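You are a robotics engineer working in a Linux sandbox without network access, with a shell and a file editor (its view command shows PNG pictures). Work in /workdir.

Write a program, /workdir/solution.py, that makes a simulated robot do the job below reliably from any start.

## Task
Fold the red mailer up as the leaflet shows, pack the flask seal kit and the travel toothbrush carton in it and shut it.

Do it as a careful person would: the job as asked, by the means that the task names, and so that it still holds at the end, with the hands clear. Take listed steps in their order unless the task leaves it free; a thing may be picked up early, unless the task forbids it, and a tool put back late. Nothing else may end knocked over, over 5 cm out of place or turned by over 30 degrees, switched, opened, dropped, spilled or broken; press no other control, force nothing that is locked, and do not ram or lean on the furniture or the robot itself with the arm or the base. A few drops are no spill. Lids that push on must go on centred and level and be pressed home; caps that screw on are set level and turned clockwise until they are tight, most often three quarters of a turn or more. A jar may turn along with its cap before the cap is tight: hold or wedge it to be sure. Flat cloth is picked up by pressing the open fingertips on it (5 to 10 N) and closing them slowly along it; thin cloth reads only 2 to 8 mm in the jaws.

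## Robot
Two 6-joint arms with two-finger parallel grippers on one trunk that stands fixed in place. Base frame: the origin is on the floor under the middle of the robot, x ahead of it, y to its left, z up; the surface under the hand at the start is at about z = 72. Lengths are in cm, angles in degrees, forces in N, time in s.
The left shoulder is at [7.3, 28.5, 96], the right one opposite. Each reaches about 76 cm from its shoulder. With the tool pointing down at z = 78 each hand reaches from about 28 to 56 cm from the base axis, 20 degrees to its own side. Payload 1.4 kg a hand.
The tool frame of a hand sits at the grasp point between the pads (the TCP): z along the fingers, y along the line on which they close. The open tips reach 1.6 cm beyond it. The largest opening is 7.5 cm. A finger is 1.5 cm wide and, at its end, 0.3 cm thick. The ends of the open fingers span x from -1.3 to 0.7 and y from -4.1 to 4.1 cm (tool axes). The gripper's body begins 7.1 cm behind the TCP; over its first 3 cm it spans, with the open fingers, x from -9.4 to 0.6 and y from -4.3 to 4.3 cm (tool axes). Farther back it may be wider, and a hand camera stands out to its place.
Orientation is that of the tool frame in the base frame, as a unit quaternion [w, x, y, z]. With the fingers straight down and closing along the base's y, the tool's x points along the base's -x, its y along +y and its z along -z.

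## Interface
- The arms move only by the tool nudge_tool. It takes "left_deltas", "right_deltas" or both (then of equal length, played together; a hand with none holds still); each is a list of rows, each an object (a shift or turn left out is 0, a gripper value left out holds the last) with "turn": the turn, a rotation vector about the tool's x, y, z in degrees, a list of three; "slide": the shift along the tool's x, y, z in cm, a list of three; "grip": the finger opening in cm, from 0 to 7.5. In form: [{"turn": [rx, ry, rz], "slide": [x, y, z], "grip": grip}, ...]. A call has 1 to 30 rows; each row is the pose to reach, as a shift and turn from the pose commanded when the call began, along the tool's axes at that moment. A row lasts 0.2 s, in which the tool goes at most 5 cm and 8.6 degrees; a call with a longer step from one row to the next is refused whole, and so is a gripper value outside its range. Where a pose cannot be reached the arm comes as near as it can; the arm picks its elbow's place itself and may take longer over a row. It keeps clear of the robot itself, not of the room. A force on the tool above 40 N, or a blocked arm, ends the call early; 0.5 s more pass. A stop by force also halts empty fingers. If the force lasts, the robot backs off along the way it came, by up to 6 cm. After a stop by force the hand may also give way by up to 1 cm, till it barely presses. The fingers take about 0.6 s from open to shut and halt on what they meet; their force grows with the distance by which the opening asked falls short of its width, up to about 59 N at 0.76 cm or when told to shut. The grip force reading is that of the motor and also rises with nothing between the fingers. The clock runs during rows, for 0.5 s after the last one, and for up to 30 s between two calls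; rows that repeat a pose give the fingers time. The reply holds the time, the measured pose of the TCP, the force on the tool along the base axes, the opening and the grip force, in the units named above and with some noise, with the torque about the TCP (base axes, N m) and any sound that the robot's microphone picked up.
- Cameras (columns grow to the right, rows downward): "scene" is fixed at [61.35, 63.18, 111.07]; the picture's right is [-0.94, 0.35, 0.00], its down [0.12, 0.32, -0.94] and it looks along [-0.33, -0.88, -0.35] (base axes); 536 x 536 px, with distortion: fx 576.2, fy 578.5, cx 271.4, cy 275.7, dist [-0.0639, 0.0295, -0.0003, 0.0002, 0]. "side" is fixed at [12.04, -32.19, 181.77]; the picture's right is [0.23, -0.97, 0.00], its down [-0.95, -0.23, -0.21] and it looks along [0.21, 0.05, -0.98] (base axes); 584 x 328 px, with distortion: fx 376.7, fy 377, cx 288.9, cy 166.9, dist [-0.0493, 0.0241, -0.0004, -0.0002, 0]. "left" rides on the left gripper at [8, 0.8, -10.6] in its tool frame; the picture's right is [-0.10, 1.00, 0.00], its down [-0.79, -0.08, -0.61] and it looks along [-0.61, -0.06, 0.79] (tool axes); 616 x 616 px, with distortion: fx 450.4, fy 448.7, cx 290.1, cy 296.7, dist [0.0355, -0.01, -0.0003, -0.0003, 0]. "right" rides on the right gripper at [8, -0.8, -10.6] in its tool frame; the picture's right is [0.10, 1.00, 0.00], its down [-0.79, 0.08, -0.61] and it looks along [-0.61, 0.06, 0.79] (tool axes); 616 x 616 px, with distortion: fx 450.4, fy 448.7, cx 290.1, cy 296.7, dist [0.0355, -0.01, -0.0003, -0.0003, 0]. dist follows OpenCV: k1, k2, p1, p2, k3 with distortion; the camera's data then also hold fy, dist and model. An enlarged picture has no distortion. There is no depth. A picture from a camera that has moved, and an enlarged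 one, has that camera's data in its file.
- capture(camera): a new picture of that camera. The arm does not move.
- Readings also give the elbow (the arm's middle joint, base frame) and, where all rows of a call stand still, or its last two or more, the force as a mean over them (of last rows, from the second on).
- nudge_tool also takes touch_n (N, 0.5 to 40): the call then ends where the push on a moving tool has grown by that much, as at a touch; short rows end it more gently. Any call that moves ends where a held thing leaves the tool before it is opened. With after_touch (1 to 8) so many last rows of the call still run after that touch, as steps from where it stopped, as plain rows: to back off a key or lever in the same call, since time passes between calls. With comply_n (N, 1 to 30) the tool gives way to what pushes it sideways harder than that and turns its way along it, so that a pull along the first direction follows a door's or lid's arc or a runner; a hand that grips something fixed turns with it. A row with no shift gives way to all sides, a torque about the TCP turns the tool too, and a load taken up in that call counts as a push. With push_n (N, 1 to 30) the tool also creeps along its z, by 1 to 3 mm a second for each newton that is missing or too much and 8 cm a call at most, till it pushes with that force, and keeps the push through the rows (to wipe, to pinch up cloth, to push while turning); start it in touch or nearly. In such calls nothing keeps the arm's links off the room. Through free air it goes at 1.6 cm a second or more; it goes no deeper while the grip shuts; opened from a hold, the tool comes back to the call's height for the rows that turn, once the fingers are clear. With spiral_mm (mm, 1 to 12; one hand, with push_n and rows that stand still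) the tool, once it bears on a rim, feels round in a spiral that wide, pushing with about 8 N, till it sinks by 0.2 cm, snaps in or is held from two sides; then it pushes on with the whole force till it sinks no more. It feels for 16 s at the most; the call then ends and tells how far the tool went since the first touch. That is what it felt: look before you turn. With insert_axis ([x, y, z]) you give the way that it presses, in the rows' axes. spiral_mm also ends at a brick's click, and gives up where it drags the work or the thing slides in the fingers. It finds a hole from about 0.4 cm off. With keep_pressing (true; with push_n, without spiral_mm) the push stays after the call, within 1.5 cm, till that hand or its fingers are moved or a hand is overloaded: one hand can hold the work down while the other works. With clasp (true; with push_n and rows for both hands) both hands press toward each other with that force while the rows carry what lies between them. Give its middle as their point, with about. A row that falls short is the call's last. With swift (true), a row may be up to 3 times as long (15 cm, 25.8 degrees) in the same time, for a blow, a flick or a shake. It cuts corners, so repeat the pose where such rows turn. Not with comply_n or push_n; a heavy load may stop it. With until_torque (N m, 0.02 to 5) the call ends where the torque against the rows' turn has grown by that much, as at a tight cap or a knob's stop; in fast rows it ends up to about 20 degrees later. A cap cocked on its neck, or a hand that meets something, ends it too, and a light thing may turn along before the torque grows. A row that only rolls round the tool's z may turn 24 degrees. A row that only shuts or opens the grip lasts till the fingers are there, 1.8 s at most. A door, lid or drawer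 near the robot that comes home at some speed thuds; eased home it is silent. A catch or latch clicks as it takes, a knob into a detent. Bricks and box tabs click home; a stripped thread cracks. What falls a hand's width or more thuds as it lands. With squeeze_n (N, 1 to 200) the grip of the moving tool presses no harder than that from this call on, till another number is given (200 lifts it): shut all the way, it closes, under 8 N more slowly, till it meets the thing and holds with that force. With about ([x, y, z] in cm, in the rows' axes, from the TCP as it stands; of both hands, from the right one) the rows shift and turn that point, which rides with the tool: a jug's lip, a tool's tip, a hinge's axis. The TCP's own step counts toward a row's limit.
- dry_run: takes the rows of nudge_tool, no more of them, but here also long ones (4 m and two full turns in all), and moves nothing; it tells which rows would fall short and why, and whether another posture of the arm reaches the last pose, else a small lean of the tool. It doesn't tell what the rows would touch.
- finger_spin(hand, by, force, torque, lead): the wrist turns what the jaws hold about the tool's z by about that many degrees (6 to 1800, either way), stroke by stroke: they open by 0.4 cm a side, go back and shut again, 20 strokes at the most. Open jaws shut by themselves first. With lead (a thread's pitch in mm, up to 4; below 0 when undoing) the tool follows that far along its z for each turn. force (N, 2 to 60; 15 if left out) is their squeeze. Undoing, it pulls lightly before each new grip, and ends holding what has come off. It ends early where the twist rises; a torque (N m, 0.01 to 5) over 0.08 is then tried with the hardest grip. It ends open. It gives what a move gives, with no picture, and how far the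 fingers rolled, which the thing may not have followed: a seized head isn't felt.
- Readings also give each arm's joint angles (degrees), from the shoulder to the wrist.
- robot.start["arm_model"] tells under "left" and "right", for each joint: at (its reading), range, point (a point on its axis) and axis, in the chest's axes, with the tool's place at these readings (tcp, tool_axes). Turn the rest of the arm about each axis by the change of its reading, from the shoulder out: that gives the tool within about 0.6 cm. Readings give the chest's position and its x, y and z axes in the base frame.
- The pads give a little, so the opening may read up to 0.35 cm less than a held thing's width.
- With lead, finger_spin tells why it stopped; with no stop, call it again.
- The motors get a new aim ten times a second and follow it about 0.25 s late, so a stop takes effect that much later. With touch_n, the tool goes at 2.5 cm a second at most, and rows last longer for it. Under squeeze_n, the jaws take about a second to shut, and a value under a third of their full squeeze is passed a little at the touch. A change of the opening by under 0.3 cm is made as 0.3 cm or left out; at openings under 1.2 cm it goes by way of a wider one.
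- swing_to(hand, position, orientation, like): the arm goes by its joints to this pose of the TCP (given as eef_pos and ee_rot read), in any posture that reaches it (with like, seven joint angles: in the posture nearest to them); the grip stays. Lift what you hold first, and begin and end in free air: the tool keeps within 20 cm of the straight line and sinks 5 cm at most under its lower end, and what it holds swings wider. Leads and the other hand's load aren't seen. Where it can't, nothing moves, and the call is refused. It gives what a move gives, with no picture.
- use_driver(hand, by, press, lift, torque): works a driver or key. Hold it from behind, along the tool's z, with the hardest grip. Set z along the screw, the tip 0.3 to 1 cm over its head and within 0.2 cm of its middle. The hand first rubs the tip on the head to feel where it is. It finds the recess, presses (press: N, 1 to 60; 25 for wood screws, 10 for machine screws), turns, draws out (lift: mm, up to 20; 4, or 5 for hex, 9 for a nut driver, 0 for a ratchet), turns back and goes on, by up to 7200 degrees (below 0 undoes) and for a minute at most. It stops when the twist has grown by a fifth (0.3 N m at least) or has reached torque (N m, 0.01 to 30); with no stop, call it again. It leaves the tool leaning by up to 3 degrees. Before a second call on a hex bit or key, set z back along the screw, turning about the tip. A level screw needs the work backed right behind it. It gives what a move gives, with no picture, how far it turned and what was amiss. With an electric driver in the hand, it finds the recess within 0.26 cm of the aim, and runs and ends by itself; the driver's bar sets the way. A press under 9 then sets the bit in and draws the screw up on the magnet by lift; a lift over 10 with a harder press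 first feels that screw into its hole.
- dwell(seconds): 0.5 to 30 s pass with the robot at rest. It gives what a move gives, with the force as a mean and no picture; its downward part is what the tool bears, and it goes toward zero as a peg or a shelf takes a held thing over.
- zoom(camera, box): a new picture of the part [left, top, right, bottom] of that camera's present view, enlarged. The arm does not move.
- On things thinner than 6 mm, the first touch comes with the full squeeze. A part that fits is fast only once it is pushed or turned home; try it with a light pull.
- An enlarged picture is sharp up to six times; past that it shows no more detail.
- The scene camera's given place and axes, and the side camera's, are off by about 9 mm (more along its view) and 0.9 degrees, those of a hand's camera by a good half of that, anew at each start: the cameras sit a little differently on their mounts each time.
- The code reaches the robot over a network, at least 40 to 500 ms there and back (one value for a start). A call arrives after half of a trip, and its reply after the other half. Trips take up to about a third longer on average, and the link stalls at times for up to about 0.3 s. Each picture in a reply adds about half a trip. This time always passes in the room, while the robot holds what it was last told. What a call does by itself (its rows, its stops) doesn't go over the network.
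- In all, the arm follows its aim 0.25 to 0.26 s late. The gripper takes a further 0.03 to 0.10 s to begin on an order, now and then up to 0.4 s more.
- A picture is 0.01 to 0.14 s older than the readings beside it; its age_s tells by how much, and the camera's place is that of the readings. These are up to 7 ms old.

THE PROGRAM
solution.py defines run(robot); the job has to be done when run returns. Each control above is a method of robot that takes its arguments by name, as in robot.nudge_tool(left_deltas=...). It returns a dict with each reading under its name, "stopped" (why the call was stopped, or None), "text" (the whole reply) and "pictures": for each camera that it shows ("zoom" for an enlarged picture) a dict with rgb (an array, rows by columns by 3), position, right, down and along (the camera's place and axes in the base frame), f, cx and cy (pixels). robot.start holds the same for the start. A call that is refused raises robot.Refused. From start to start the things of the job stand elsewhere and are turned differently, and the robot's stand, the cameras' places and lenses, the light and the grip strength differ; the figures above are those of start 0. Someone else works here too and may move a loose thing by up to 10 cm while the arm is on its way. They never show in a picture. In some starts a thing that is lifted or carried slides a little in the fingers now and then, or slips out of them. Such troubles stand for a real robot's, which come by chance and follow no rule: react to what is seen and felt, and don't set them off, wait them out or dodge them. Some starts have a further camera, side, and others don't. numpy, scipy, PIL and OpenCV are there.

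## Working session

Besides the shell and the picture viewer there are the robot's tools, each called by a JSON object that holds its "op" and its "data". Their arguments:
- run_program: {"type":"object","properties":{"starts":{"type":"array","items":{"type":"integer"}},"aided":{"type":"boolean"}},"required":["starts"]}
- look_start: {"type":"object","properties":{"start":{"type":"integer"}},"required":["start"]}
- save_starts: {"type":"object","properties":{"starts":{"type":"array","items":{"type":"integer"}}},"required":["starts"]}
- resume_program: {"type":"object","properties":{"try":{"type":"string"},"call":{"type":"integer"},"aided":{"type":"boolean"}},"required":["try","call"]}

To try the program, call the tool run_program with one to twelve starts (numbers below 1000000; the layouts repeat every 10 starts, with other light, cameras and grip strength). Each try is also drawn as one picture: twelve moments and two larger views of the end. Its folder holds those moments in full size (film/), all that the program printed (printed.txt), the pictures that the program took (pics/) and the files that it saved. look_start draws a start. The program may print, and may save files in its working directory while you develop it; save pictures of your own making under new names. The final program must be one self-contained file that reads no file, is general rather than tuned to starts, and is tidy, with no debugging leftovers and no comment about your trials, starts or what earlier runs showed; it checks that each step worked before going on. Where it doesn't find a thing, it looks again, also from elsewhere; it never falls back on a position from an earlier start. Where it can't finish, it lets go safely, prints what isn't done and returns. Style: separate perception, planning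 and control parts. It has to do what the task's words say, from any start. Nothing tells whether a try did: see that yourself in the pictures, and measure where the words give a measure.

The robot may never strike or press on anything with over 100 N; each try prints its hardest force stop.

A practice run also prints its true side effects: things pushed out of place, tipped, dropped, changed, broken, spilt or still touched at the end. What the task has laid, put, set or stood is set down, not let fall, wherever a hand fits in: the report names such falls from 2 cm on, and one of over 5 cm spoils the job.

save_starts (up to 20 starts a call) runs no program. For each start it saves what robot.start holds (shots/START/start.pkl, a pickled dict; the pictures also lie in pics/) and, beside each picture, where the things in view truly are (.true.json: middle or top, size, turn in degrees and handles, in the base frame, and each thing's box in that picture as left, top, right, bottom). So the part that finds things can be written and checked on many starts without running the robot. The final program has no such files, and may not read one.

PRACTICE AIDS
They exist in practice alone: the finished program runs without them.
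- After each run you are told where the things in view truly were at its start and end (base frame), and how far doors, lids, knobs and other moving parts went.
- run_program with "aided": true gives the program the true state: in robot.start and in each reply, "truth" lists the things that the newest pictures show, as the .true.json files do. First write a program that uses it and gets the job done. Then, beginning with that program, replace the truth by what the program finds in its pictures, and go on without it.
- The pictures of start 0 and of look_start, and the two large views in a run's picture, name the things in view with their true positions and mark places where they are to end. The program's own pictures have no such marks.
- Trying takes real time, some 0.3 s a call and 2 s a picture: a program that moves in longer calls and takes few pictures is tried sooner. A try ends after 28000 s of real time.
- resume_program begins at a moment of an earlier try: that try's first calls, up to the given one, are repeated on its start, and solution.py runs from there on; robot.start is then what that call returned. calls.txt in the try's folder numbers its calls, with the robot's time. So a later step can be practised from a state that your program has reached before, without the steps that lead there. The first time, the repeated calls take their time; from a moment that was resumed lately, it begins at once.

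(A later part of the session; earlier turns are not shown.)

```bash
cd /workdir; cat src/g_moves.py; cat src/f_rig.py
```

```text
GAZE = np.array([-0.36, 0.0, 0.933])


def gazing(arm, R, target, distance):
    """Poses with axes R from which the camera has the target in the clear part of its picture, above the fingers."""
    return placed(R, arm.mount[:3, 3] + distance * GAZE, target)


def plan_view(room, arm, other, target, distance, source):
    """An easy pose from which the hand's camera sees the target, from about the direction `source`."""
    R = np.array([hand(x, y, camera) for x in range(-60, 31, 15) for y in range(-60, 61, 15)
                  for camera in range(0, 360, 30)])
    T = np.concatenate([gazing(arm, R, target, distance * k) for k in (1.0, 0.85)])
    off = np.degrees(np.arccos(np.clip(-(T[:, :3, :3] @ GAZE) @ unit(source), -1, 1)))
    travel = np.abs(arm.kin.solve(T) - arm.q) @ JOINT_REACH
    cost = off + 0.04 * travel + 2 * np.maximum(18 - arm.margin(T), 0) + np.repeat((0, 8), len(R))
    T = T[np.argsort(cost)[:300]]
    gaps = room.clearance(arm, T, FULL_OPEN, other)
    if room.mailer is not None:
        nearness = np.min(list(room.mailer.gaps(arm.camera(T)[:, :3, 3]).values()), 0)
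        gaps = np.minimum(gaps, nearness / 3)
    for berth in (5, 3):
        usable = (arm.margin(T) > 6) & (gaps > berth)
        if usable.any():
            return T[usable][0]
    raise Trouble('the %s hand finds no place to look from' % arm.name)


def plan_sightings(room, arm, other, count, seed):
    """Poses that show the flat blank to the hand's camera, and that between them tell the most about the arm."""
    rng, box = np.random.default_rng(seed), room.mailer
    rim = np.concatenate([RIMS[name][0] for name in PANELS])[::4]
    rim = apply(box.pose, rim[(np.abs(rim[:, 0]) > 10.5) | (np.abs(rim[:, 1] - 5.3) > 16.5)])
    T = np.array([gazing(arm, hand(rng.uniform(-50, 15), arm.side * rng.uniform(-15, 58), rng.uniform(0, 360)),
                         apply(box.pose, (rng.uniform(-12, 12), rng.uniform(-8, 18), 0)), rng.uniform(23, 36))
                  for _ in range(1500)])
    seen = apply(inv(arm.camera(T)), rim)
    across, down = np.moveaxis(seen[..., :2] / np.maximum(seen[..., 2:], 1), -1, 0)
    clear = (np.abs(across) < 0.55) & (down > -0.58) & (down < np.where(np.abs(across) < 0.2, 0.3, -0.15))
    T = T[(clear.mean(1) > 0.25) & (arm.margin(T) > 10)]
    T = T[room.clearance(arm, T, FULL_OPEN, other) > 5.5]
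    if len(T) < count:
        raise Trouble('the %s hand cannot get a view of the blank' % arm.name)

    q = arm.kin.solve(T)
    cameras = [e.true_pose(q) @ arm.mount @ e.mount
               for e in (Errors(arm.kin, v) for v in np.vstack([0 * Errors.SPREAD, 0.1 * np.diag(Errors.SPREAD)]))]
    J = np.stack([np.hstack([(C - cameras[0])[:, :3, 3] / 0.006, rotvec((C @ inv(cameras[0]))[:, :3, :3]) / 0.012])
                  for C in cameras[1:]], -1)
    gains, known, chosen = J.swapaxes(1, 2) @ J, np.eye(J.shape[-1]), []
    for _ in range(count):
        worth = np.linalg.slogdet(known + gains)[1]
        worth[chosen] = 0
        chosen.append(int(worth.argmax()))
        known += gains[chosen[-1]]
    tour, last = [], arm.q
    while chosen:
        tour.append(min(chosen, key=lambda i: np.abs(q[i] - last) @ JOINT_REACH))
        chosen.remove(tour[-1])
        last = q[tour[-1]]
    return T[tour]


class Flank:
    """The mailer's frame for work on its right (+1) or left (-1) side: u runs outward on that side."""

    def __init__(self, box, side):
        self.pose, self.side = box.pose, side
        self.letter = 'R' if side > 0 else 'L'
        self.side_wall = [name + self.letter for name in ('outer', 'top', 'inner')]

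    def vector(self, u, v, w):
        return self.pose[:3, :3] @ (self.side * u, v, w)

    def point(self, u, v, w):
        return self.pose[:3, 3] + self.vector(u, v, w)

    def axes(self, lean_u, lean_v, camera):
        return self.pose[:3, :3] @ hand(self.side * lean_u, lean_v, 90 + self.side * (camera - 90))

    def tip(self, posture, place, point=TIP):
        return placed(self.axes(*posture), point, self.point(*place))

    def rest(self, posture, place, opening=0.0, point=TIP):
        return resting(self.axes(*posture), opening, point, self.point(*place))


def pad_point(R, opening, outward):
    """The end of the pad of the finger that lies toward `outward`."""
    return TIP + (0, np.sign(R[:, 1] @ outward) * opening / 2, 0)


def easy_axes(arm, point):
    """Fingers down, the camera toward the arm's shoulder, and the wrist leant that way as far as the reach needs."""
    back = arm.kin.point[0, :2] - point[:2]
    lean = np.interp(np.linalg.norm(back), (45, 64, 70), (0, 32, 42)) * unit(back)
    return hand(*lean, bearing(*back))


Nook = namedtuple('Nook', 'place outward')


def _nook_pairs():
    """Inner corners of the blank's outline that face each other, so that two fingertips can hold it between them."""
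    pairs = []
    for s in (1, -1):
        front = Nook(np.array([-14.85 * s, -5.9, 0]), unit((-s, -1, 0)))
        back = Nook(np.array([14.85 * s, 5.9, 0]), unit((s, 1, 0)))
        flap = Nook(np.array([8.9 * s, 21.45, 0]), unit((s, 0.75, 0)))
        notch = Nook(np.array([0, -11.05, 0]), unit((0, -1, 0)))
        for pair in ((front, back), (front, flap), (notch, flap)):
            pairs += [pair, pair[::-1]]
    return pairs


NOOK_PAIRS = _nook_pairs()


def clear_of(nook, box, T, out, up):
    """The pose T in a nook, drawn out of it and raised."""
    return shifted(T, out * box.pose[:3, :3] @ nook.outward + up * UP)


def plan_drag(room, arms, goal):
    """Two fingertips in nooks of the flat blank take it toward the goal, as far as they can in one stroke.

    Returns the blank's poses and, for each arm, its nook and its poses.
    """
    box = room.mailer
    shift, turn = np.subtract(goal[:2], (box.x, box.y)), wrap(goal[2] - box.yaw)
    count = int(max(np.linalg.norm(shift) / 1.5, abs(turn) / 4)) + 2
    way = [box.at(*((box.x, box.y) + min(1.0, 1.8 * s) * shift), box.yaw + s * turn)
           for s in np.linspace(0, 1, count)]
    options = []
    for nooks in NOOK_PAIRS:
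        strokes, ease = {}, np.full(count, 25.0)
        for arm, nook in zip(arms, nooks):
            points = np.array([apply(b.pose, nook.place) for b in way])
            poses = np.array([resting(easy_axes(arm, p), 0.0, TIP, p) for p in points])
            clear = np.array([clear_of(nook, b, T, 1.6, 4) for b, T in zip(way, poses)])
            strokes[arm] = nook, poses
            ease = np.min([ease, arm.margin(poses), arm.margin(clear) + 4, 8 + 2 * gap_to_leaflet(arm, poses),
                           8 * (points[:, 0] - room.table_x)], 0)
        ease = np.minimum(ease, 0.75 * arms_gap(*[arm.balls(strokes[arm][1], 0.0) for arm in arms]))
        for least in (8, 4.5):
            reached = count if ease.min() > least else int((ease > least).argmin())
            if reached > 1:
                options.append((least, reached, ease[:reached].min(),
                                {arm: (nook, poses[:reached]) for arm, (nook, poses) in strokes.items()}))
    if not options:
        raise Trouble('the blank lies where the two hands cannot take hold of it')
    _, reached, _, strokes = max(options, key=lambda option: option[:3])
    return way[:reached], strokes


def item_grasps(item):
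    """Tool poses, in the item's frame, that take it across its width."""
    return [resting(hand(lean, tilt, camera), item.size[1], TIP, (0, 0, 0.35 - item.size[2] / 2))
            for camera in (0, 180) for lean in (0, -15, 15, -30, 30) for tilt in (0, -8, 8)]


def is_aside(item, box):
    """Whether an item lies clear of all the folding."""
    ends = apply(item.pose, np.outer((-0.5, 0.5), item.size * (1, 0, 0)))
    return (np.abs(ends[:, 1]).min() - item.size[1] / 2 > 38
            and np.linalg.norm(ends[:, :2] - (box.x, box.y), axis=1).min() - item.size[1] / 2 > 28)


def parking_places(room, item):
    """Free places for an item at its end of the table; `room` is without that item."""
    side = 1 if item.pose[1, 3] > room.mailer.y else -1
    places = [Item(shifted(on_table(x, side * y, yaw), item.size[2] / 2 * UP), item.size)
              for y in (42, 45, 49) for x in (42, 49, 36) for yaw in (0, 180)]
    return [place.pose for place in places
            if is_aside(place, room.mailer) and place.pose[0, 3] - item.size[0] / 2 > room.table_x
            and all(gap(place.pose, other.pose)[0] > 12 for other in room.items.values())]


def plan_carry(room, arms, item, goals):
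    """The arm, grasp and goal with which an item is moved most easily; `room` is without that item."""
    options = []
    for arm, grasp in itertools.product(arms, item_grasps(item)):
        T = np.array([item.pose] + goals) @ grasp
        ease = np.minimum(arm.margin(T), arm.margin(shifted(T, 5 * UP))).clip(max=25)
        ease = np.minimum(ease, 30 * room.clearance(arm, T, item.size[1] + 1.2, skip=['table']))
        upright = 0.1 * np.degrees(np.arccos(-grasp[2, 2]))
        options += [(min(ease[0], e) - upright - 0.3 * i, arm, grasp, goals[i]) for i, e in enumerate(ease[1:])]
    if not options:
        raise Trouble('there is no free place for an article')
    return max(options, key=lambda option: option[0])[1:]


class Crease:
    """A point on a crease that lies on the table, and the way in which its panel sticks out from there."""

    def __init__(self, flank, place, out, camera, tilt=0.0):
        self.origin, self.out = flank.point(*place, CARD / 2), flank.vector(*out, 0)
        self.along = flank.vector(abs(out[1]), abs(out[0]), 0)
        self._axes = lambda lean: flank.axes(*(lean * np.array(out) + tilt * np.abs(out[::-1])), camera)

    def radial(self, angle):
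        return cosd(angle) * self.out + sind(angle) * UP

    def point(self, angle, radius, behind=0.0):
        return self.origin + radius * self.radial(angle) - behind * self.radial(angle + 90)

    def polar(self, point):
        d = point - self.origin
        return bearing(d @ self.out, d[2]), np.hypot(d @ self.out, d[2])

    def tip(self, lean, out, up):
        return placed(self._axes(lean), TIP, self.origin + out * self.out + (up - CARD / 2) * UP)

    def rest(self, lean, out, up, opening=0.0):
        """Like tip, but `up` is the height of the lowest fingertip and `out` that of the outer finger's pad."""
        R = self._axes(lean)
        return resting(R, opening, self.pad(opening), self.origin + out * self.out + (up - CARD / 2) * UP)

    def pad(self, opening):
        return TIP + (0, np.sign(self._axes(0)[:, 1] @ self.out) * opening / 2, 0)

    def behind(self, lean, angle, radius, offset=0.5):
        """The shut fingers' tip against the outside of the panel."""
        return placed(self._axes(lean), TIP, self.point(angle, radius, offset))


def against(box, panel, spot, R, opening=0.0, point=TIP):
    """The pose with axes R that has `point` over a spot of a panel and that finger just touching its outside."""
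    F = box.frames()[panel]
    T = placed(R, point, apply(F, (*spot, 0)))
    P, radii = apply(inv(F) @ T, finger_centres(opening)), BALL_RADII[:FINGERS]
    normals, offsets = HULLS[panel]
    beside = np.maximum((P[:, :2] @ normals.T - offsets).max(1), 0)
    over = (beside < radii) & (finger_centres(opening)[:, 1] * point[1] >= 0)
    return shifted(T, -(P[over, 2] + np.sqrt(radii[over] ** 2 - beside[over] ** 2)).max() * F[:3, 2])


def pushing(box, panel, spot, R, force=0.0, off=0.0, opening=0.0, point=TIP):
    """The step in which a fingertip pushes on the outside of a panel, or stands `off` from it."""
    normal = box.frames()[panel][:3, 2]
    return Step(shifted(against(box, panel, spot, R, opening, point), -off * normal), opening, force * normal)


def between(x, table):
    """The row of a table {x: values} at x."""
    return [np.interp(x, list(table), column) for column in np.transpose(list(table.values()))]


def face_grasp(box, panel, spot, lean, camera):
    """The pose, in the mailer's frame, that takes a panel by its faces from beyond its far edge."""
    F = panel_frames(box.angles)[panel]
    R = F[:3, :3] @ rot((1, 0, 0), -90 * np.sign(spot[1])) @ hand(lean, 0, camera)
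    return placed(R, TIP, apply(F, (*spot, CARD / 2)))


def wall_grasp(room, u, lean, camera):
    """A grasp of the front wall; the inner finger stays above what is packed."""
    return face_grasp(room.mailer, 'front', (u, -9.7 if room.packed else -8.85), lean, camera)


def astride(box, R, opening, u):
    """The pose with axes R that has one fingertip on the lid and the other on the tuck flap."""
    frames, across = box.frames(), box.pose[:3, 0]
    tips = finger_centres(opening)[BALL_DEPTH[:FINGERS] > 1] @ R.T
    ahead = (tips - tips.mean(0)) @ R[:, 1] * (R[:, 1] @ box.pose[:3, 1]) < 0
    faces = [(frames['flap'], tips[ahead]), (frames['lid'], tips[~ahead])]
    offsets = [F[:3, 2] @ F[:3, 3] - (finger @ F[:3, 2]).max() - 0.17 for F, finger in faces]
    offsets.append(u + across @ (box.pose[:3, 3] - R @ TIP))
    return pose(R, np.linalg.solve([F[:3, 2] for F, _ in faces] + [across], offsets))


def plan_turn(room, arms, goal):
    """One hand on the front wall takes the mailer toward the goal, as far as it can.

    Returns the arm, its grasp in the mailer's frame, and the mailer's poses.
    """
    box, end = room.mailer, on_table(*goal)
    count = int(max(gap(box.pose, end)[0] / 2.5, gap(box.pose, end)[1] / 8)) + 2
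    poses = np.array([blend(box.pose, end, s) for s in np.linspace(0, 1, count)])
    options = []
    for arm, u, lean, camera in itertools.product(arms, (-6, -3.5, 3.5, 6), (-30, -15, 0, 15, 30), (0, 180)):
        grasp = wall_grasp(room, u, lean, camera)
        ease = arm.margin(poses @ grasp).clip(max=25)
        if ease[:2].min() < 6:
            continue
        centres = arm.balls(poses @ grasp, 3.0)
        own = box.gaps(apply(box.pose @ inv(poses), centres))
        gaps = [g for name, g in own.items() if not name.startswith('front')]
        gaps += [g for name, g in room.gaps(centres).items() if name not in own]
        ease = np.minimum(ease, 12 * (np.min(gaps, 0) - BALL_RADII).min(-1))
        reached = count if ease.min() > 6 else int((ease > 6).argmin())
        if reached > 1:
            options.append((reached, ease[:reached].min() - 0.1 * abs(lean) - 0.3 * abs(u), arm, grasp))
    if not options:
        raise Trouble('the mailer stands where no hand can take hold of it')
    reached, _, arm, grasp = max(options, key=lambda option: option[:2])
    return arm, grasp, poses[:reached]


# ===========================================================================
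# Control
# ===========================================================================

def within_a_row(last, T):
    """T, or as much of the way to it as one row may go."""
    distance, angle = gap(last, T)
    return blend(last, T, 1 / max(1, distance / 4.8, angle / 8.3))


class Rig:
    """Plays true poses on the two soft arms."""

    ROW_TIME = 0.2

    def __init__(self, robot, room):
        self.robot, self.room = robot, room
        self.left, self.right = Arm('left', robot.start), Arm('right', robot.start)
        self.arms = (self.left, self.right)
        self.adrift = set(self.arms)
        self.clicks = 0

    def other(self, arm):
        return self.left if arm is self.right else self.right

    def on_side(self, side):
        return self.right if side > 0 else self.left

    def call(self, control, **arguments):
        try:
            reply = getattr(self.robot, control)(**arguments)
        except self.robot.Refused as refusal:
            raise Trouble('%s was refused: %s' % (control, refusal))
        if 'left_eef_pos' in reply:
            for arm in self.arms:
                arm.read(reply)
        self.clicks += 'click' in str(reply.get('heard'))
        return reply

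    def wait(self, seconds):
        self.call('dwell', seconds=seconds)

    def picture(self, camera):
        return Picture(self.call('capture', camera=camera)['pictures'][camera], self.arms, camera)

    def _rows(self, paths, speed, turn):
        """The steps of each arm, cut into rows that the arms play together."""
        rows = {arm: [Step(arm.aim, None, arm.push)] for arm in paths}
        for steps in zip(*paths.values()):
            legs, count = {}, 1
            for arm, step in zip(paths, steps):
                last = rows[arm][-1]
                step = step if isinstance(step, Step) else Step(step)
                step = step._replace(push=last.push if step.push is None else np.asarray(step.push, float))
                distance, angle = gap(last.pose, step.pose)
                count = max(count, distance / speed / self.ROW_TIME, angle / turn / self.ROW_TIME,
                            np.linalg.norm(step.push - last.push) / 2.5)
                legs[arm] = last, step
            count = math.ceil(count - 1e-6)
            for arm, (last, step) in legs.items():
                rows[arm] += [Step(blend(last.pose, step.pose, s, arm.point), step.grip,
                                   last.push + s * (step.push - last.push)) for s in np.arange(1, count + 1) / count]
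        return {arm: steps[1:] for arm, steps in rows.items()}

    def _send(self, rows, options):
        """One call; returns why it was stopped, if it was."""
        arguments, orders = dict(options), {}
        for arm, steps in rows.items():
            deltas = arguments[arm.name + '_deltas'] = []
            order = arm.sent
            for step in steps:
                order = within_a_row(order, arm.order(step.pose, step.push))
                orders[arm], D = (step, order), inv(arm.sent) @ order
                deltas.append({'slide': D[:3, 3].tolist(), 'turn': rotvec(D[:3, :3]).tolist()})
                if step.grip is not None:
                    deltas[-1]['grip'] = arm.grip = float(np.clip(step.grip, 0, FULL_OPEN))
        reply = self.call('nudge_tool', **arguments)
        for arm, (step, order) in orders.items():
            arm.sent, arm.aim, arm.push = order, step.pose, step.push
        if 'out of reach' in reply['text'] and not reply['stopped']:
            for arm in rows:
                arm.forget_aim()
                self._anchor(arm)
            raise Trouble('an arm has fallen short of its way')
        return reply['stopped']

    def play(self, paths, speed=12.0, turn=30.0, hold=0, slips=2, **options):
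        """Lead one or both arms through their steps; card may slip in the fingers, any other stop is trouble.

        A stop makes the robot forget what both arms were told.
        """
        rows = {arm: steps + steps[-1:] * hold for arm, steps in self._rows(paths, speed, turn).items()}
        for first in range(0, len(rows[next(iter(rows))]), 30):
            stop = self._send({arm: steps[first:first + 30] for arm, steps in rows.items()}, options)
            if not stop:
                continue
            waiting = {arm: [Step(arm.aim, None, arm.push)] for arm in self.arms if arm not in rows}
            for arm in self.arms:
                arm.forget_aim()
                self.adrift.add(arm)
            row = re.search(r'row (\d+).*left the tool', stop)
            if not (row and slips):
                raise Trouble('the move ended early: %s' % stop)
            if waiting:
                self.play(waiting, slips=0)
            rest = {arm: steps[first + int(row.group(1)) - 1:] for arm, steps in rows.items()}
            return self.play(rest, speed, turn, 1, slips - 1, **options)

    def move(self, arm, *steps, **options):
        self.play({arm: steps}, **options)

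    def relax(self, arm):
        """Stop pushing. This has to come before the fingers open, or the hand would fly on."""
        self.move(arm, Step(arm.aim, None, (0, 0, 0)), hold=2)

    def pinch(self, arm, squeeze):
        """Shut the fingers with that force, until they have come to rest."""
        self.move(arm, Step(arm.aim, 0.0), hold=4, squeeze_n=squeeze)
        for _ in range(6):
            before = arm.opening
            self.wait(0.5)
            if before - arm.opening < 0.05:
                break

    def release(self, arm, opening):
        self.relax(arm)
        self.move(arm, Step(arm.aim, opening), hold=2, squeeze_n=200)

    def settle(self, arm, T, tolerance=0.1, tries=3):
        """Bring the working point to its place in T; returns how far the aim had to lead it."""
        lead = np.zeros(3)
        self.move(arm, T, hold=1)
        for _ in range(tries):
            miss = apply(T, arm.point) - apply(arm.pose, arm.point)
            if np.linalg.norm(miss) < tolerance:
                break
            lead += 0.8 * miss
            self.move(arm, shifted(T, lead), hold=1)
        return lead

    def track(self, arm, steps, lead=(0, 0, 0), limit=2.5, tolerance=0.3, **options):
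        """Go through the steps one by one, leading the aim by what the working point has been falling short."""
        lead = np.array(lead, float)
        for step in steps:
            for _ in range(3):
                self.move(arm, step._replace(pose=shifted(step.pose, lead)), hold=1, **options)
                miss = apply(step.pose, arm.point) - apply(arm.pose, arm.point)
                lead += 0.7 * miss
                lead *= limit / max(limit, np.linalg.norm(lead))
                if np.linalg.norm(miss) < tolerance:
                    break
        return lead

    def _anchor(self, arm):
        """Tell the arm an absolute pose, so that what it was last told is known again."""
        order = arm.order(arm.aim, arm.push)
        x, y, z, w = Rotation.from_matrix(order[:3, :3]).as_quat()
        self.call('swing_to', hand=arm.name, position=order[:3, 3].tolist(), orientation=[w, x, y, z],
                  like=np.insert(arm.q, 2, 0).tolist())
        arm.sent = order
        self.adrift.discard(arm)

    def go(self, arm, goal, grip=None, speed=18.0, hold=0):
        """Take the hand to a pose through free air; the fingers shut at the outset, and open once there is room."""
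        if arm.margin(goal) < 0:
            raise Trouble('a pose is out of the %s arm\'s reach' % arm.name)
        if grip is not None and grip < arm.opening - 0.3:
            way = [arm.aim] + plan_transit(self.room, arm, self.other(arm), goal, grip)
        else:
            way = plan_transit(self.room, arm, self.other(arm), goal, arm.opening)
        grips = [grip] * len(way)
        if grip is not None and grip > arm.opening + 0.3:
            tight = np.flatnonzero(self.room.clearance(arm, np.array([arm.aim] + way), grip)[:-1] < 1)
            wait = tight[-1] + 1 if len(tight) else 0
            way, grips, hold = way + [goal], ([None] * wait + grips + [grip])[:len(way) + 1], max(hold, 2)
        self.move(arm, *[Step(T, g, (0, 0, 0)) for T, g in zip(way, grips)], speed=speed, turn=36.0, hold=hold)
        if arm in self.adrift:
            self._anchor(arm)

    def park(self, arm):
        """Take a hand out of the other's way."""
        goal = placed(hand(0, 0, 180), TIP, (32, arm.side * 40, 90))
        if gap(arm.aim, goal)[0] > 1:
            self.go(arm, goal)
```

```bash
cd /workdir; cat dev/z_dev.py; cat dev/mk; ls runs/085_start21; ls dev
```

```text
# ---- development harness: logs truth beside the estimates, and saves what each look had
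import pickle, time, traceback, sys
def log(*a):
    s = ' '.join(str(np.round(x, 2).tolist()) if isinstance(x, (np.ndarray, float, tuple)) else str(x) for x in a)
    for name in ['verbose.txt'] + ['log.txt'] * (DEV.get('verbose') or not s.startswith('      ')):
        with open(name, 'a') as f: f.write(s + '\n')
NAMES = {'front wall':'front','back wall':'back','lid':'lid','tuck flap':'flap'}
for _s,_l in (('left','L'),('right','R')):
    for _a,_b in (('front ear','front_ear'),('back ear','back_ear'),('outer wall','outer'),('wall top','top'),('inner wall','inner'),('lid wing','wing')): NAMES[_s+' '+_a]=_b+_l
def short(n): return n.replace('front_ear','fe').replace('back_ear','be').replace('outer','o').replace('inner','i').replace('top','t').replace('wing','w')
def where(): return ' '.join('%s:%d' % (f.name, f.lineno) for f in traceback.extract_tb(sys.exc_info()[2])[-4:])
def caller(): return next((f.name for f in traceback.extract_stack()[::-1] if f.name.startswith('_') and f.name not in ('_track_mailer', '_send', '_anchor', '_run_code', '_run_module_as_main', '_mailer_view')), '')
DEV = dict(verbose=False, n=0, base=0, truth={}, fresh={}, looks=[], gauge=np.eye(4), t=0)
Rig0, Lookout0 = Rig, Lookout
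class DevRig(Rig):
    def call(s, control, **kw):
        DEV['n'] += 1
        r = Rig0.call(s, control, **kw); DEV['t'] = r.get('t', DEV['t'])
        if control in ('capture', 'zoom'):
            fresh = {t['name']: t for t in r.get('truth') or []}; DEV['truth'].update(fresh); DEV['last'] = fresh
        for l in r['text'].split('\n'):
            if l and not l.startswith(('t:','left_','right_','chest','taken','head pan')) and 'joints allow' not in l and 'times; it has' not in l and 'stops so far' not in l and not l.startswith('stopped in'): log('>>', DEV['n'], caller(), l[:200])
        if r.get('stopped'): log('stopped', r['stopped'][:200])
        return r
    def picture(s, camera):
        p = Rig0.picture(s, camera); p.truth = DEV['last']
        p.record = dict(camera=camera, n=DEV['n'], truth=p.truth, arms=[(a.name, a.errors.values, a.pose, a.opening) for a in s.arms])
        return p
    def play(s, paths, *args, **kw):
        Rig0.play(s, paths, *args, **kw)
        g = arms_gap(*[a.balls(a.aim, a.opening) for a in s.arms])
        if g < 0.9: log('   !! arms gap', float(g), caller())
        if s.room.mailer is not None and 'go' not in [f.name for f in traceback.extract_stack()[-4:]]:
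            B = s.room.mailer.pose
            for a in paths: log('     ', DEV['n'], a.name[0], 'at', np.round(apply(inv(B) @ a.pose, a.point), 1), 'aim', np.round(apply(inv(B) @ a.aim, a.point), 1), 'F', np.round(a.force @ B[:3, :3]).astype(int), 'o', a.opening)
            if SPY and DEV.get('verbose') and 'settle' not in [f.name for f in traceback.extract_stack()[-4:]]:
                seen = {}
                for c in SPY.split(): s.call('capture', camera=c); seen.update(DEV['last'])
                P, ang, tilt = true_state(seen); old = DEV.setdefault('spied', {})
                new = {k: a for k, a in ang.items() if abs(a - old.get(k, 0)) > 1.6}; old.update(new); D = inv(B) @ P if P is not None else np.eye(4)
                log('          true', '(%.1f %.1f %.0f)' % (D[0, 3], D[1, 3], bearing(D[0, 0], D[1, 0])), 'tilt%d' % tilt if tilt else '', ' '.join('%s=%.0f' % (short(k), a) for k, a in sorted(new.items())), packed_state(seen))
def packed_state(seen):
    t = seen.get('red mailer'); s = ''
    for a in (KIT, CARTON):
        i = seen.get(a.name)
        if i and t:
            c = apply(inv(on_table(*t['centre'][:2], t['yaw'])), i['centre'])
            if abs(c[0]) < 12 and abs(c[1]) < 8: s += ' %s(%.1f %.1f %.1f %d%s)' % (a.hue[0], *c, wrap(2 * (i['yaw'] - t['yaw'])) / 2, ' tilt%d' % i['tilt'] if i.get('tilt') else '')
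    return s
def true_state(seen):
    ang = {NAMES.get(n[11:], n): t['now'] for n, t in seen.items() if 'now' in t and n.startswith('red mailer')}
    t = seen.get('red mailer')
    return (None if t is None else DEV['gauge'] @ on_table(*t['centre'][:2], t['yaw'])), ang, (t or {}).get('tilt')
_pick_up = pick_up
def pick_up(rig, arm, item, grasp, lead):
    held = _pick_up(rig, arm, item, grasp, lead); DEV['held'] = (item, held); in_hand_log(rig, arm, 'lifted'); return held
def in_hand_log(rig, arm, tag):
    item, held = DEV['held']; p = rig.picture(arm.name); t = p.truth.get((KIT if item.size[0] < 9 else CARTON).name)
    DEV.setdefault('hands', []).append(dict(p.record, item=tuple(item), held=held, gauge=DEV['gauge'])); pickle.dump(DEV['hands'], open('hands.pkl', 'wb'))
    if t: log('   in hand', tag, DEV['n'], np.round(apply(inv(arm.pose @ inv(held)), apply(DEV['gauge'], t['centre'])), 1), 'tilt', t.get('tilt'), 'o', arm.opening)
    else: log('   in hand', tag, 'unseen', arm.opening)
_settle = Rig0.settle
def settle(s, arm, *a):
    r = _settle(s, arm, *a)
    if arm.load is not NO_LOAD: in_hand_log(s, arm, 'over')
    return r
DevRig.settle = settle
class DevLookout(Lookout):
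    def survey(s):
        Lookout0.survey(s)
        t = DEV['truth'].get('red mailer'); b = s.room.mailer
        if t: DEV['gauge'] = b.pose @ inv(on_table(*t['centre'][:2], t['yaw'])); log('blank', DEV['cal'], b.x, b.y, b.yaw, 'true', t['centre'], t['yaw'])
        pass
    def item(s, article):
        it = Lookout0.item(s, article); t = DEV['truth'].get(article.name)
        if t: log('#%d' % DEV['n'], article.hue, it.pose[:2, 3], 'err', it.pose[:2, 3] - apply(DEV['gauge'], t['centre'])[:2], '%.0f' % (wrap(2 * (bearing(*it.pose[:2, 0]) - t['yaw'] - bearing(*DEV['gauge'][:2, 0]))) / 2), it.size)
        return it
    def still_there(s, arm, article):
        r = Lookout0.still_there(s, arm, article)
        if not r: log('   NOT still there', DEV['n'])
        return r
    def shows_inside(s, article):
        r = Lookout0.shows_inside(s, article); log('   inside', article.hue, r, DEV['n'], packed_state(DEV['last'])); return r
Rig, Lookout = DevRig, DevLookout
_track_mailer = track_mailer
def track_mailer(e, pictures, doubts):
    box, v = _track_mailer(e, pictures, doubts)
    seen = {}
    for p in pictures: seen.update(p.truth)
    P, ang, tilt = true_state(seen); txt = ''
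    if P is not None:
        D = inv(P) @ box.pose; txt = 'err(%.1f %.1f %.0f)%s' % (D[0, 3], D[1, 3], bearing(D[0, 0], D[1, 0]), ' tilt%d' % tilt if tilt else '')
    show = [k for k in PANELS if k in ang and (k in doubts or abs(box.angles[k] - ang[k]) > 3.5)]
    log('#%d' % DEV['n'], caller(), 'box %.1f %.1f %.0f' % (box.x, box.y, box.yaw), txt, '' if v.sound else 'BAD', ' '.join('%s=%.0f/%.0f' % (short(k), box.angles[k], ang[k]) for k in show if k in doubts or k[:3] not in ('top', 'inn') or abs(box.angles[k] - ang[k]) > 11), packed_state(seen))
    DEV['looks'].append(dict(pictures=[p.record for p in pictures], expected=(e.x, e.y, e.yaw, e.angles), doubts=doubts, gauge=DEV['gauge'], got=(box.x, box.y, box.yaw, box.angles), caller=caller()))
    pickle.dump(DEV['looks'], open('looks.pkl', 'wb'))
    return box, v
_calibrate = calibrate
def calibrate(arms, sightings, box):
    r = _calibrate(arms, sightings, box); DEV.setdefault('cal', []).append((len(sightings), round(float(r[2].max()), 1))); return r
class DevJob(Job):
    def until(s, done, action, tries=3, **doubts):
        def logged(attempt):
            name = getattr(action, 'func', action).__name__; s.save()
            log('==', name, [getattr(a, 'hue', getattr(a, 'place', a)) for a in getattr(action, 'args', ())], attempt, 'call', DEV['n'], 't', DEV['t'])
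            DEV['verbose'] = bool(name in VERBOSE)
            DEV['actions'] = DEV.get('actions', 0) + 1
            if DEV['actions'] > ACTIONS: raise StopIteration
            try: action(attempt)
            except Trouble as e: log('TROUBLE', e, where()); raise
            finally: DEV['verbose'] = False
        Job.until(s, done, logged, tries, **doubts)
    def save(s):
        b = s.box
        DEV.setdefault('states', {})[DEV['n']] = dict(box=(b.x, b.y, b.yaw, b.angles), items={k.hue: tuple(v) for k, v in s.room.items.items()}, table_x=s.room.table_x, packed=list(s.room.packed.values()), errors=[a.errors.values for a in s.rig.arms], gauge=DEV['gauge'])
        pickle.dump(DEV['states'], open('states.pkl', 'wb'))
def run(robot):
    first = 0
    if RESUME:
        folder, call, first = RESUME
        import glob
        st = pickle.load(open(glob.glob('/workdir/runs/%s/**/start.pkl' % folder, recursive=True)[0], 'rb'))
        states = pickle.load(open(glob.glob('/workdir/runs/%s/**/states.pkl' % folder, recursive=True)[0], 'rb'))
        S = states[min(k for k in states if k >= call)]
        now = robot.start; robot.start = st
    job = DevJob(robot)
    pickle.dump({k: v for k, v in robot.start.items()}, open('start.pkl', 'wb'))
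    if RESUME:
        DEV['n'] = call; DEV['gauge'] = S['gauge']; job.room.mailer = Mailer(*S['box']); job.room.table_x = S['table_x']; job.room.packed = {a: 1.8 for a, _ in zip((KIT, CARTON), S['packed'])}
        job.room.items = {a: Item(*S['items'][a.hue]) for a in (KIT, CARTON) if a.hue in S['items']}
        for a, v in zip(job.rig.arms, S['errors']): a.errors = Errors(a.kin, v); a.read(now); a.forget_aim()
    for name, step in job.steps()[first:LAST]:
        try: step()
        except StopIteration: break
        except Exception as e:
            log('FAILED', name, e, where()); back_off(job.rig); return
    job.save(); log('DONE call', DEV['n'], 't', DEV['t'])
#!/bin/bash
# dev/mk "RESUME=None; LAST=9; VERBOSE=()"
cd /workdir; (cat src/[a-j]_*.py dev/z_dev.py; echo "RESUME=None; LAST=9; VERBOSE=(); SPY=None; ACTIONS=999"; echo "$1") > solution.py; python3 -m py_compile solution.py
calls.txt
film.png
hands.pkl
log.txt
looks.pkl
printed.txt
solution.py
start.pkl
states.pkl
verbose.txt
a1.py
a2.py
a3.py
a4.py
base0.py
cam.py
e1.py
e10.py
e11.py
e12.py
e13.py
e14.py
e15.py
e16.py
e17.py
e18.py
e19.py
e2.py
e20.py
e21.py
e3.py
e4.py
e5.py
e6.py
e7.py
e8.py
e9.py
ed.py
geo.py
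items.py
l2
l3
lg
lib_body.py
lib_box.py
lib_exp.py
lib_fit0.py
lib_geom.py
lv
lw
mk
mk.sh
mk2.sh
mock.py
mock2.py
mock3.py
rect.py
rl.py
s4.py
sm
t_chk.py
t_dp.py
t_dp2.py
t_env.py
t_look.py
t_see.py
tools.py
v.py
vl.py
x_pic.py
x_shim.py
y_drag.py
y_ears.py
y_items.py
y_lid.py
y_side.py
y_walls.py
z_dev.py
```

```bash
cd /workdir; cat src/i_skills.py src/h_look.py src/c_box.py; sed -n '1,/^RIDE/p' src/j_job.py
```

```text
def hold_down(rig, arm, flank, posture, place, rise=0.0):
    """Press the mailer to the table with the shut fingers, at a place that may have risen off it."""
    T = flank.rest(posture, place)
    arm.point = TIP
    rig.go(arm, shifted(T, (rise + 2.5) * UP), 0.0)
    lead = rig.settle(arm, shifted(T, (rise + 0.6) * UP), 0.15, 2)
    if rise:
        rig.move(arm, Step(shifted(T, lead + rise * UP), None, -5 * UP), hold=1)
    try:
        rig.move(arm, Step(shifted(T, lead), None, -22 * UP), hold=1)
    except Trouble:
        rig.move(arm, Step(shifted(T, lead), None, -17 * UP), hold=1)


def let_go(rig, arm, way=0.5):
    """Stop pressing, lift the fingers, and draw them back."""
    up = shifted(arm.aim, 2 * UP)
    rig.move(arm, Step(arm.aim, None, (0, 0, 0)), up, shifted(up, -way * up[:3, 2]))


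def grip_card(rig, arm, T, squeeze):
    """Take a panel by its faces."""
    arm.point = TIP
    rig.go(arm, shifted(T, -4.5 * T[:3, 2]), 3.2 if rig.room.packed else 3.8)
    rig.settle(arm, T, 0.2, 1)
    rig.pinch(arm, squeeze)
    if not 0.08 < arm.opening < 0.8:
        raise Trouble('the fingers have missed the card')


def release_card(rig, arm):
    rig.release(arm, 2.6 if rig.room.packed else 3.5)
    rig.move(arm, shifted(arm.aim, -5 * arm.aim[:3, 2]))


def back_off(rig):
    """Let go of whatever the hands touch, and draw them out along their fingers."""
    for arm in rig.arms:
        arm.load = NO_LOAD
        with suppress(Trouble):
            rig.move(arm, Step(arm.pose, None, (0, 0, 0)), hold=2)
    for arm in rig.arms:
        if rig.room.clearance(arm, arm.pose, arm.opening) < 2:
            with suppress(Trouble):
                rig.release(arm, arm.opening + 1.5 if arm.opening > 0.08 else None)
            with suppress(Trouble):
                rig.move(arm, shifted(arm.pose, 1.5 * UP - 6 * arm.pose[:3, 2]), hold=2, speed=6)


def hover(rig, arm, item, grasp):
    """Bring the open fingers over an item; returns how far the aim has to lead them."""
    T, arm.point = item.pose @ grasp, TIP
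    rig.go(arm, shifted(T, (item.size[2] + 2.2) * UP), min(FULL_OPEN, item.size[1] + 3))
    return rig.settle(arm, shifted(T, (item.size[2] + 0.5) * UP), 0.2, 2)


def pick_up(rig, arm, item, grasp, lead):
    """Take the item under the fingers and lift it; returns the hand's pose in the item's frame."""
    rig.move(arm, shifted(item.pose @ grasp, lead), hold=1, speed=6)
    rig.pinch(arm, 12)
    if abs(arm.opening - item.size[1]) > 0.6:
        raise Trouble('the fingers have not closed across the article')
    held = inv(item.pose) @ arm.pose
    arm.load = apply(inv(held), np.outer(np.linspace(-1, 1, 5), (item.size[0] / 2 - 1.2, 0, 0)))
    rig.move(arm, shifted(arm.aim, 2.5 * UP), speed=8)
    return held


def set_down(rig, arm, T, height):
    """Come down on the pose T from that height and let go; tells whether the fingers still had their load."""
    rig.go(arm, shifted(T, (height + 1.5) * UP), speed=12)
    lead = rig.settle(arm, shifted(T, height * UP), 0.2, 2)
    kept = arm.opening > 1
    if kept:
        rig.move(arm, shifted(T, lead - 0.1 * UP), hold=1, speed=5)
    rig.release(arm, arm.opening + 1.2)
    arm.load = NO_LOAD
    rig.move(arm, shifted(T, (height + 3) * UP))
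    return kept


def pry(rig, arm, crease, lever, top):
    """Push on an edge that lies flat, toward a crease, and lift it by friction so that the crease takes a set."""
    opening, force = 2.5, 10.0
    arm.point = crease.pad(opening)

    def at(angle, radius):
        return crease.rest(9, radius * cosd(angle), radius * sind(angle), opening)

    rig.go(arm, shifted(at(0, lever + 1.8), 2.5 * UP), opening)
    lead = rig.settle(arm, shifted(at(0, lever + 1.6), 0.6 * UP), 0.15, 2)
    rig.move(arm, Step(shifted(at(0, lever + 1.5), lead), None, -2 * UP),
             Step(at(0, lever), None, -force * crease.out - 2 * UP), hold=2, speed=4)
    rig.move(arm, *[Step(at(a, lever), None, 1.5 * crease.radial(a + 90) - force * crease.radial(a))
                    for a in np.linspace(0, top, 16)[1:]], speed=4.5, hold=1)
    reached, _ = crease.polar(apply(arm.pose, arm.point))
    rig.move(arm, Step(at(reached, lever + 2.2), None, (0, 0, 0)), speed=5)


def scoop(rig, arm, crease, lever, height):
    """Slide the shut fingers under a panel's raised edge."""
    arm.point = TIP
    rig.go(arm, crease.rest(50, lever + 2.2, 2), 0.0)
    lead = rig.settle(arm, crease.rest(50, lever + 1, 0.5), 0.2, 1)
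    rig.move(arm, *[shifted(crease.rest(50, r, height), lead) for r in (lever, lever - 1.5)], speed=5, hold=1)


def sweep(rig, arm, crease, radius, leans, start, end, force=4.5):
    """Lead a wall from behind, from one angle to another."""
    angles = np.linspace(start, end, int(abs(end - start) / 11) + 2)
    rig.move(arm, *[Step(crease.behind(np.interp(a, (45, 110, 150), leans), a, radius), None,
                         force * crease.radial(a + 90)) for a in angles],
             speed=6 if force else 8, hold=2 if force else 0)


def spring_back(rig, arm, crease, radius, leans, top):
    """Let a wall that was bent well past its place come back, and leave it."""
    sweep(rig, arm, crease, radius, leans, top - 10, 0.5 * top, 0)
    rig.move(arm, shifted(arm.aim, 3 * crease.out + UP))


def crease_wall(rig, arm, crease, radius, leans, start):
    """Bend a wall over as far as it goes and keep it there, so that it comes back to about upright."""
    sweep(rig, arm, crease, radius, leans, start, 135)
    sweep(rig, arm, crease, radius, leans, 135, 148, 13)
    rig.wait(25)
    spring_back(rig, arm, crease, radius, leans, 148)


def fold_in(rig, arm, flank, at, start, top, force):
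    """Bend an ear or a wing from outside; `at(angle, force, off)` gives the fingertip's step."""
    arm.point = TIP
    T = at(start, 0, 1.1).pose
    rig.go(arm, shifted(T, flank.vector(3.2, 0, 0.8)), 0.0)
    rig.settle(arm, T, 0.2, 1)
    rig.move(arm, *[at(a, force, 0) for a in np.linspace(start, top, 14)], speed=6, hold=2)
    rig.wait(8)
    rig.move(arm, *[at(a, 0, 0) for a in np.linspace(top, 62, 6)[1:]], speed=8)
    rig.move(arm, shifted(arm.aim, flank.vector(3, 0, 1)))


class Lookout:
    """Takes the hands' cameras to where they can see, and keeps the room up to date."""

    SEARCH_SPOTS = [(x, y) for y in (22, -22, 42, -44, 0) for x in (36, 53)]
    SOURCES = ((-0.4, 0.55, 0.8), (-0.62, 0.35, 0.8), (-0.12, 0.55, 0.85))
    LOW_SOURCES = ((0, 0.9, 0.42), (-0.3, 0.8, 0.55))

    def __init__(self, rig):
        self.rig, self.room = rig, rig.room
        self.fixed = [name for name in ('side', 'scene') if name in rig.robot.start['pictures']]

    def view(self, arm, target, distance, source):
        goal = plan_view(self.room, arm, self.rig.other(arm), np.asarray(target, float), distance, source)
        self.rig.go(arm, goal, FULL_OPEN, hold=2)
        return self.rig.picture(arm.name)

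    def view_spot(self, x, y, distance):
        """A picture of a spot on the table from above, by the nearer hand."""
        arm = self.rig.left if y > 0 else self.rig.right
        back = arm.kin.point[0, :2] - (x, y)
        if abs(y) < 20:
            self.rig.park(self.rig.other(arm))
        return self.view(arm, (x, y, TABLE_Z), distance, (*(back / 110), 1))

    def find_blank(self, pictures):
        for spots in ([], [(42, 12), (42, -12)], self.SEARCH_SPOTS):
            pictures = pictures + [self.view_spot(x, y, 40) for x, y in spots]
            box, score = search_mailer(Mailer(43, 0, 0), pictures, (18, 30, 175), (3, 3, 10))
            if score > 0.6:
                self.room.mailer, _ = search_mailer(box, pictures, (3, 3, 8), (1, 1, 2))
                return
        raise Trouble('the blank is nowhere to be seen')

    def survey(self):
        """Find the things roughly, then use the flat blank to learn how far the arms' readings are off."""
        rig, room = self.rig, self.room
        pictures = [Picture(data, rig.arms, name) for name, data in rig.robot.start['pictures'].items()]
        for article in (KIT, CARTON):
            for _, item in self._candidates(article, pictures)[:1]:
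                room.items[article] = item
        self.find_blank(pictures)
        for seed in range(3):
            pictures = []
            for arm in rig.arms:
                rig.park(rig.other(arm))
                for T in plan_sightings(room, arm, rig.other(arm), 11, seed):
                    rig.go(arm, T, FULL_OPEN, hold=2)
                    pictures.append(rig.picture(arm.name))
            if self._calibrate(pictures):
                room.table_x = min(room.table_x, max(apply(room.mailer.pose, OUTLINE)[:, 0].min() + 2, 25.0))
                return
            for arm in rig.arms:
                arm.recalibrate(Errors(arm.kin))
                rig.park(arm)
            self.find_blank([rig.picture(name) for name in self.fixed + ['left', 'right']])
        raise Trouble('the cameras do not agree about the blank')

    def _calibrate(self, pictures):
        """Fit the arms' errors to the pictures, each round starting from the last; tells whether they agree."""
        arms = self.rig.arms
        for rough in (True, False, False):
            sightings = list(filter(None, (sight_blank(picture, self.room.mailer, rough) for picture in pictures)))
            if len(sightings) < 4:
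                return False
            errors, self.room.mailer, misses = calibrate(arms, sightings, self.room.mailer)
            for arm in arms:
                arm.recalibrate(errors[arm])
        return all(sum(s.arm is arm and miss < 3 for s, miss in zip(sightings, misses)) >= 9 for arm in arms)

    @staticmethod
    def _candidates(article, pictures):
        return sorted((found for p in pictures for found in search_item(article, p)), key=lambda found: -found[0])

    def item(self, article):
        """Look closely at where an article lies on the table; search for it if it is no longer there."""
        def leads():
            if article in self.room.items:
                yield self.room.items[article].pose[:2, 3]
            for _, item in self._candidates(article, [self.rig.picture(name) for name in self.fixed])[:3]:
                yield item.pose[:2, 3]
            yield from self.SEARCH_SPOTS

        for spot in leads():
            for _ in range(3):
                found = self._candidates(article, [self.view_spot(*spot, 27)])
                if not found:
                    break
                score, item = found[0]
                if score > 0.7 and np.linalg.norm(item.pose[:2, 3] - spot) < 5:
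                    self.room.items[article] = item
                    return item
                spot = item.pose[:2, 3]
        raise Trouble('the %s is nowhere to be seen on the table' % article.name)

    def still_there(self, arm, article):
        """Whether the article is still under the hand that hovers over it."""
        return lies_as_seen(article, self.room.items[article], self.rig.picture(arm.name))

    def shows_inside(self, article):
        """Whether the article lies in the open mailer."""
        box = self.room.mailer
        picture = self.view(self.rig.left, apply(box.pose, (0, 0, 2)), 30, box.pose[:3, :3] @ (-0.1, -0.2, 1))
        return tinted_area(article, picture, Item(shifted(box.pose, 3 * UP), (18.5, 10, 1))) > 6

    def mailer(self, *arms, **doubts):
        """Look at the mailer with the hands that are free: both, unless they are named."""
        arms, expected = arms or self.rig.arms, self.room.mailer
        target = apply(expected.pose, (0, 2, 2))
        choices = [[unit(source) * (1, arm.side, 1) for arm in arms]
                   for source in (self.LOW_SOURCES if expected.angles['lid'] > 30 else self.SOURCES)]
        fits = []
        for sources in sorted(choices, key=lambda choice: edge_on(expected, doubts, target + 37 * np.array(choice))):
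            pictures = [self.view(arm, target, 37, source) for arm, source in zip(arms, sources)]
            fits.append(track_mailer(expected, pictures, doubts))
            box, verdict = min(fits, key=lambda fit: (not fit[1].sound, -fit[1].share))
            if verdict.share > 0.5:
                self.room.mailer = box
            if verdict.sound:
                break
        if verdict.share < 0.56:
            raise Trouble('the mailer does not look as it should')
        return box


# ===========================================================================
# The mailer: u runs to its right, v to its back, w up; origin under the base's middle
# ===========================================================================

CARD = 0.26


def _mirror(points):
    return [(-u, v) for u, v in reversed(points)]


def _panels():
    """name: (parent, point on the crease, crease axis, outline on the flat blank); the base can tip on its rear crease."""
    notch = [(1.08 * math.cos(a), -11.45 + 1.08 * math.sin(a)) for a in np.linspace(math.pi, 0, 7)]
    corner = [(6.07 + 2.2 * math.cos(a), 25.0 + 2.2 * math.sin(a)) for a in np.linspace(0, math.pi / 2, 5)]
    panels = {
        'base': (None, (0, 5.15), (-1, 0), [(-9.84, -5.15), (9.84, -5.15), (9.84, 5.15), (-9.84, 5.15)]),
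        'front': ('base', (0, -5.15), (-1, 0),
                  [(-9.55, -11.45)] + notch + [(9.55, -11.45), (9.55, -5.15), (-9.55, -5.15)]),
        'back': ('base', (0, 5.15), (1, 0), [(-9.55, 5.15), (9.55, 5.15), (9.55, 11.5), (-9.55, 11.5)]),
        'lid': ('back', (0, 11.5), (1, 0), [(-8.75, 11.5), (8.75, 11.5), (8.75, 21.35), (-8.75, 21.35)]),
        'flap': ('lid', (0, 21.3), (1, 0), [(-8.27, 21.3), (8.27, 21.3)] + corner + _mirror(corner)),
    }
    ear = [(9.5, 5.5), (13.8, 5.5), (14.25, 5.95), (14.25, 9.66), (11.8, 11.11), (9.5, 11.28)]
    sided = {
        'front_ear': ('front', 9.5, [(u, -v) for u, v in reversed(ear)]),
        'back_ear': ('back', 9.5, ear),
        'outer': ('base', 9.84, [(9.84, -5.31), (16.17, -5.31), (16.17, 5.31), (9.84, 5.31)]),
        'top': ('outer', 16.13, [(16.13, -4.88), (16.8, -4.86), (16.8, 4.86), (16.13, 4.88)]),
        'inner': ('top', 16.8, [(16.8, -4.86), (22.97, -4.56), (22.97, 4.56), (16.8, 4.86)]),
        'wing': ('lid', 8.69, [(8.69, 11.8), (9.63, 11.9), (10.47, 12.23), (11.36, 12.79), (12.45, 13.79),
                               (13.24, 14.72), (14.12, 16.05), (14.12, 18.85), (8.69, 20.9)]),
    }
    for side, s in (('R', 1), ('L', -1)):
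        for name, (parent, u, outline) in sided.items():
            parent = parent + side if parent in sided else parent
            panels[name + side] = (parent, (s * u, 0), (0, -s), outline if s > 0 else _mirror(outline))
    return panels


PANELS = _panels()
OUTLINE = np.array([(u, v, 0) for panel in PANELS.values() for u, v in panel[3]])


def _carried(crease):
    """The panels that move with a crease."""
    return [crease] + [name for child in PANELS if PANELS[child][0] == crease for name in _carried(child)]


CARRIED = {name: _carried(name) for name in PANELS}


def panel_frames(angles):
    """Each panel's map from the flat blank into the box's frame."""
    frames = {}
    for name, (parent, point, axis, _) in PANELS.items():
        frames[name] = frames.get(parent, np.eye(4)) @ turn_about((*point, CARD / 2), (*axis, 0), angles[name])
    return frames


def _hull(outline):
    """Outward edge normals and offsets of an outline's convex hull."""
    corners = cv2.convexHull(np.array(outline, np.float32))[:, 0].astype(float)
    normals = unit((np.roll(corners, -1, 0) - corners)[:, ::-1] * (1, -1))
    normals *= np.sign(((corners - corners.mean(0)) * normals).sum(1))[:, None]
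    return normals, (normals * corners).sum(1)


HULLS = {name: _hull(panel[3]) for name, panel in PANELS.items()}


class Mailer:
    """Where the mailer lies and how far each crease is bent."""

    def __init__(self, x, y, yaw, angles=None):
        self.x, self.y, self.yaw = float(x), float(y), float(wrap(yaw))
        self.angles = dict(dict.fromkeys(PANELS, 0.0), **(angles or {}))
        self.pose = on_table(x, y, yaw)

    def bent(self, **angles):
        return Mailer(self.x, self.y, self.yaw, dict(self.angles, **angles))

    def at(self, x, y, yaw):
        return Mailer(x, y, yaw, self.angles)

    def frames(self):
        return {name: self.pose @ F for name, F in panel_frames(self.angles).items()}

    def gaps(self, points):
        """Distance of the points from each panel."""
        result = {}
        for name, F in self.frames().items():
            P = apply(inv(F), points)
            normals, offsets = HULLS[name]
            beside = np.maximum((P[..., :2] @ normals.T - offsets).max(-1), 0)
            result[name] = np.hypot(beside, np.maximum(np.abs(P[..., 2] - CARD / 2) - CARD / 2, 0))
        return result


Article = namedtuple('Article', 'name hue size')
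Item = namedtuple('Item', 'pose size')
KIT = Article('flask seal kit', 'green', (7.5, 5.2, 1.8))
CARTON = Article('travel toothbrush carton', 'purple', (12.5, 3.2, 1.8))


# ===========================================================================
# The job
# ===========================================================================

Station = namedtuple('Station', 'place slack')
SIDEWAYS = Station((43, 9, 178), (2.0, 3.0, 5.0))
FACING = Station((41, 0, -90), (1.2, 2.5, 4.0))
SLANTED = Station((40.5, -1, -62), (1.5, 2.5, 5.0))

# How far the hand leans outward behind a wall that is bent by 45, 110 and 150 degrees.
FRONT_LEANS, BACK_LEANS = (50, 45, 45), (58, 43, 28)

# Postures of the hand (lean outward, lean backward, bearing of the camera) by how far a panel is bent.
EAR_POSTURES = {
    'back': {-5: (36, -6, -180), 20: (40, 0, -168), 45: (46, 0, -156), 70: (46, -6, -153), 140: (46, -30, -153)},
    'front': {-15: (26, -22, -125), 20: (34, -30, -125), 45: (48, -24, -125), 70: (55, -16, -125), 140: (55, 5, -125)}}
SIDE_POSTURES = {45: (50, -10, -90), 90: (35, -16, -90), 135: (15, -20, -90), 175: (0, -20, -90)}
WING_POSTURES = {0: (60, 0, -125), 30: (60, 3, -118), 60: (60, -10, -120), 120: (60, -30, -120), 150: (52, -48, -132)}

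# By the lid's angle as it is leant forward: how far the flap gives under the nearer finger, and the jaws' opening.
RIDE = {-12: (0, 1.9), 0: (9, 2.0), 12: (15, 2.2), 24: (16, 2.6), 36: (12, 3.0), 47: (5, 3.0)}
```

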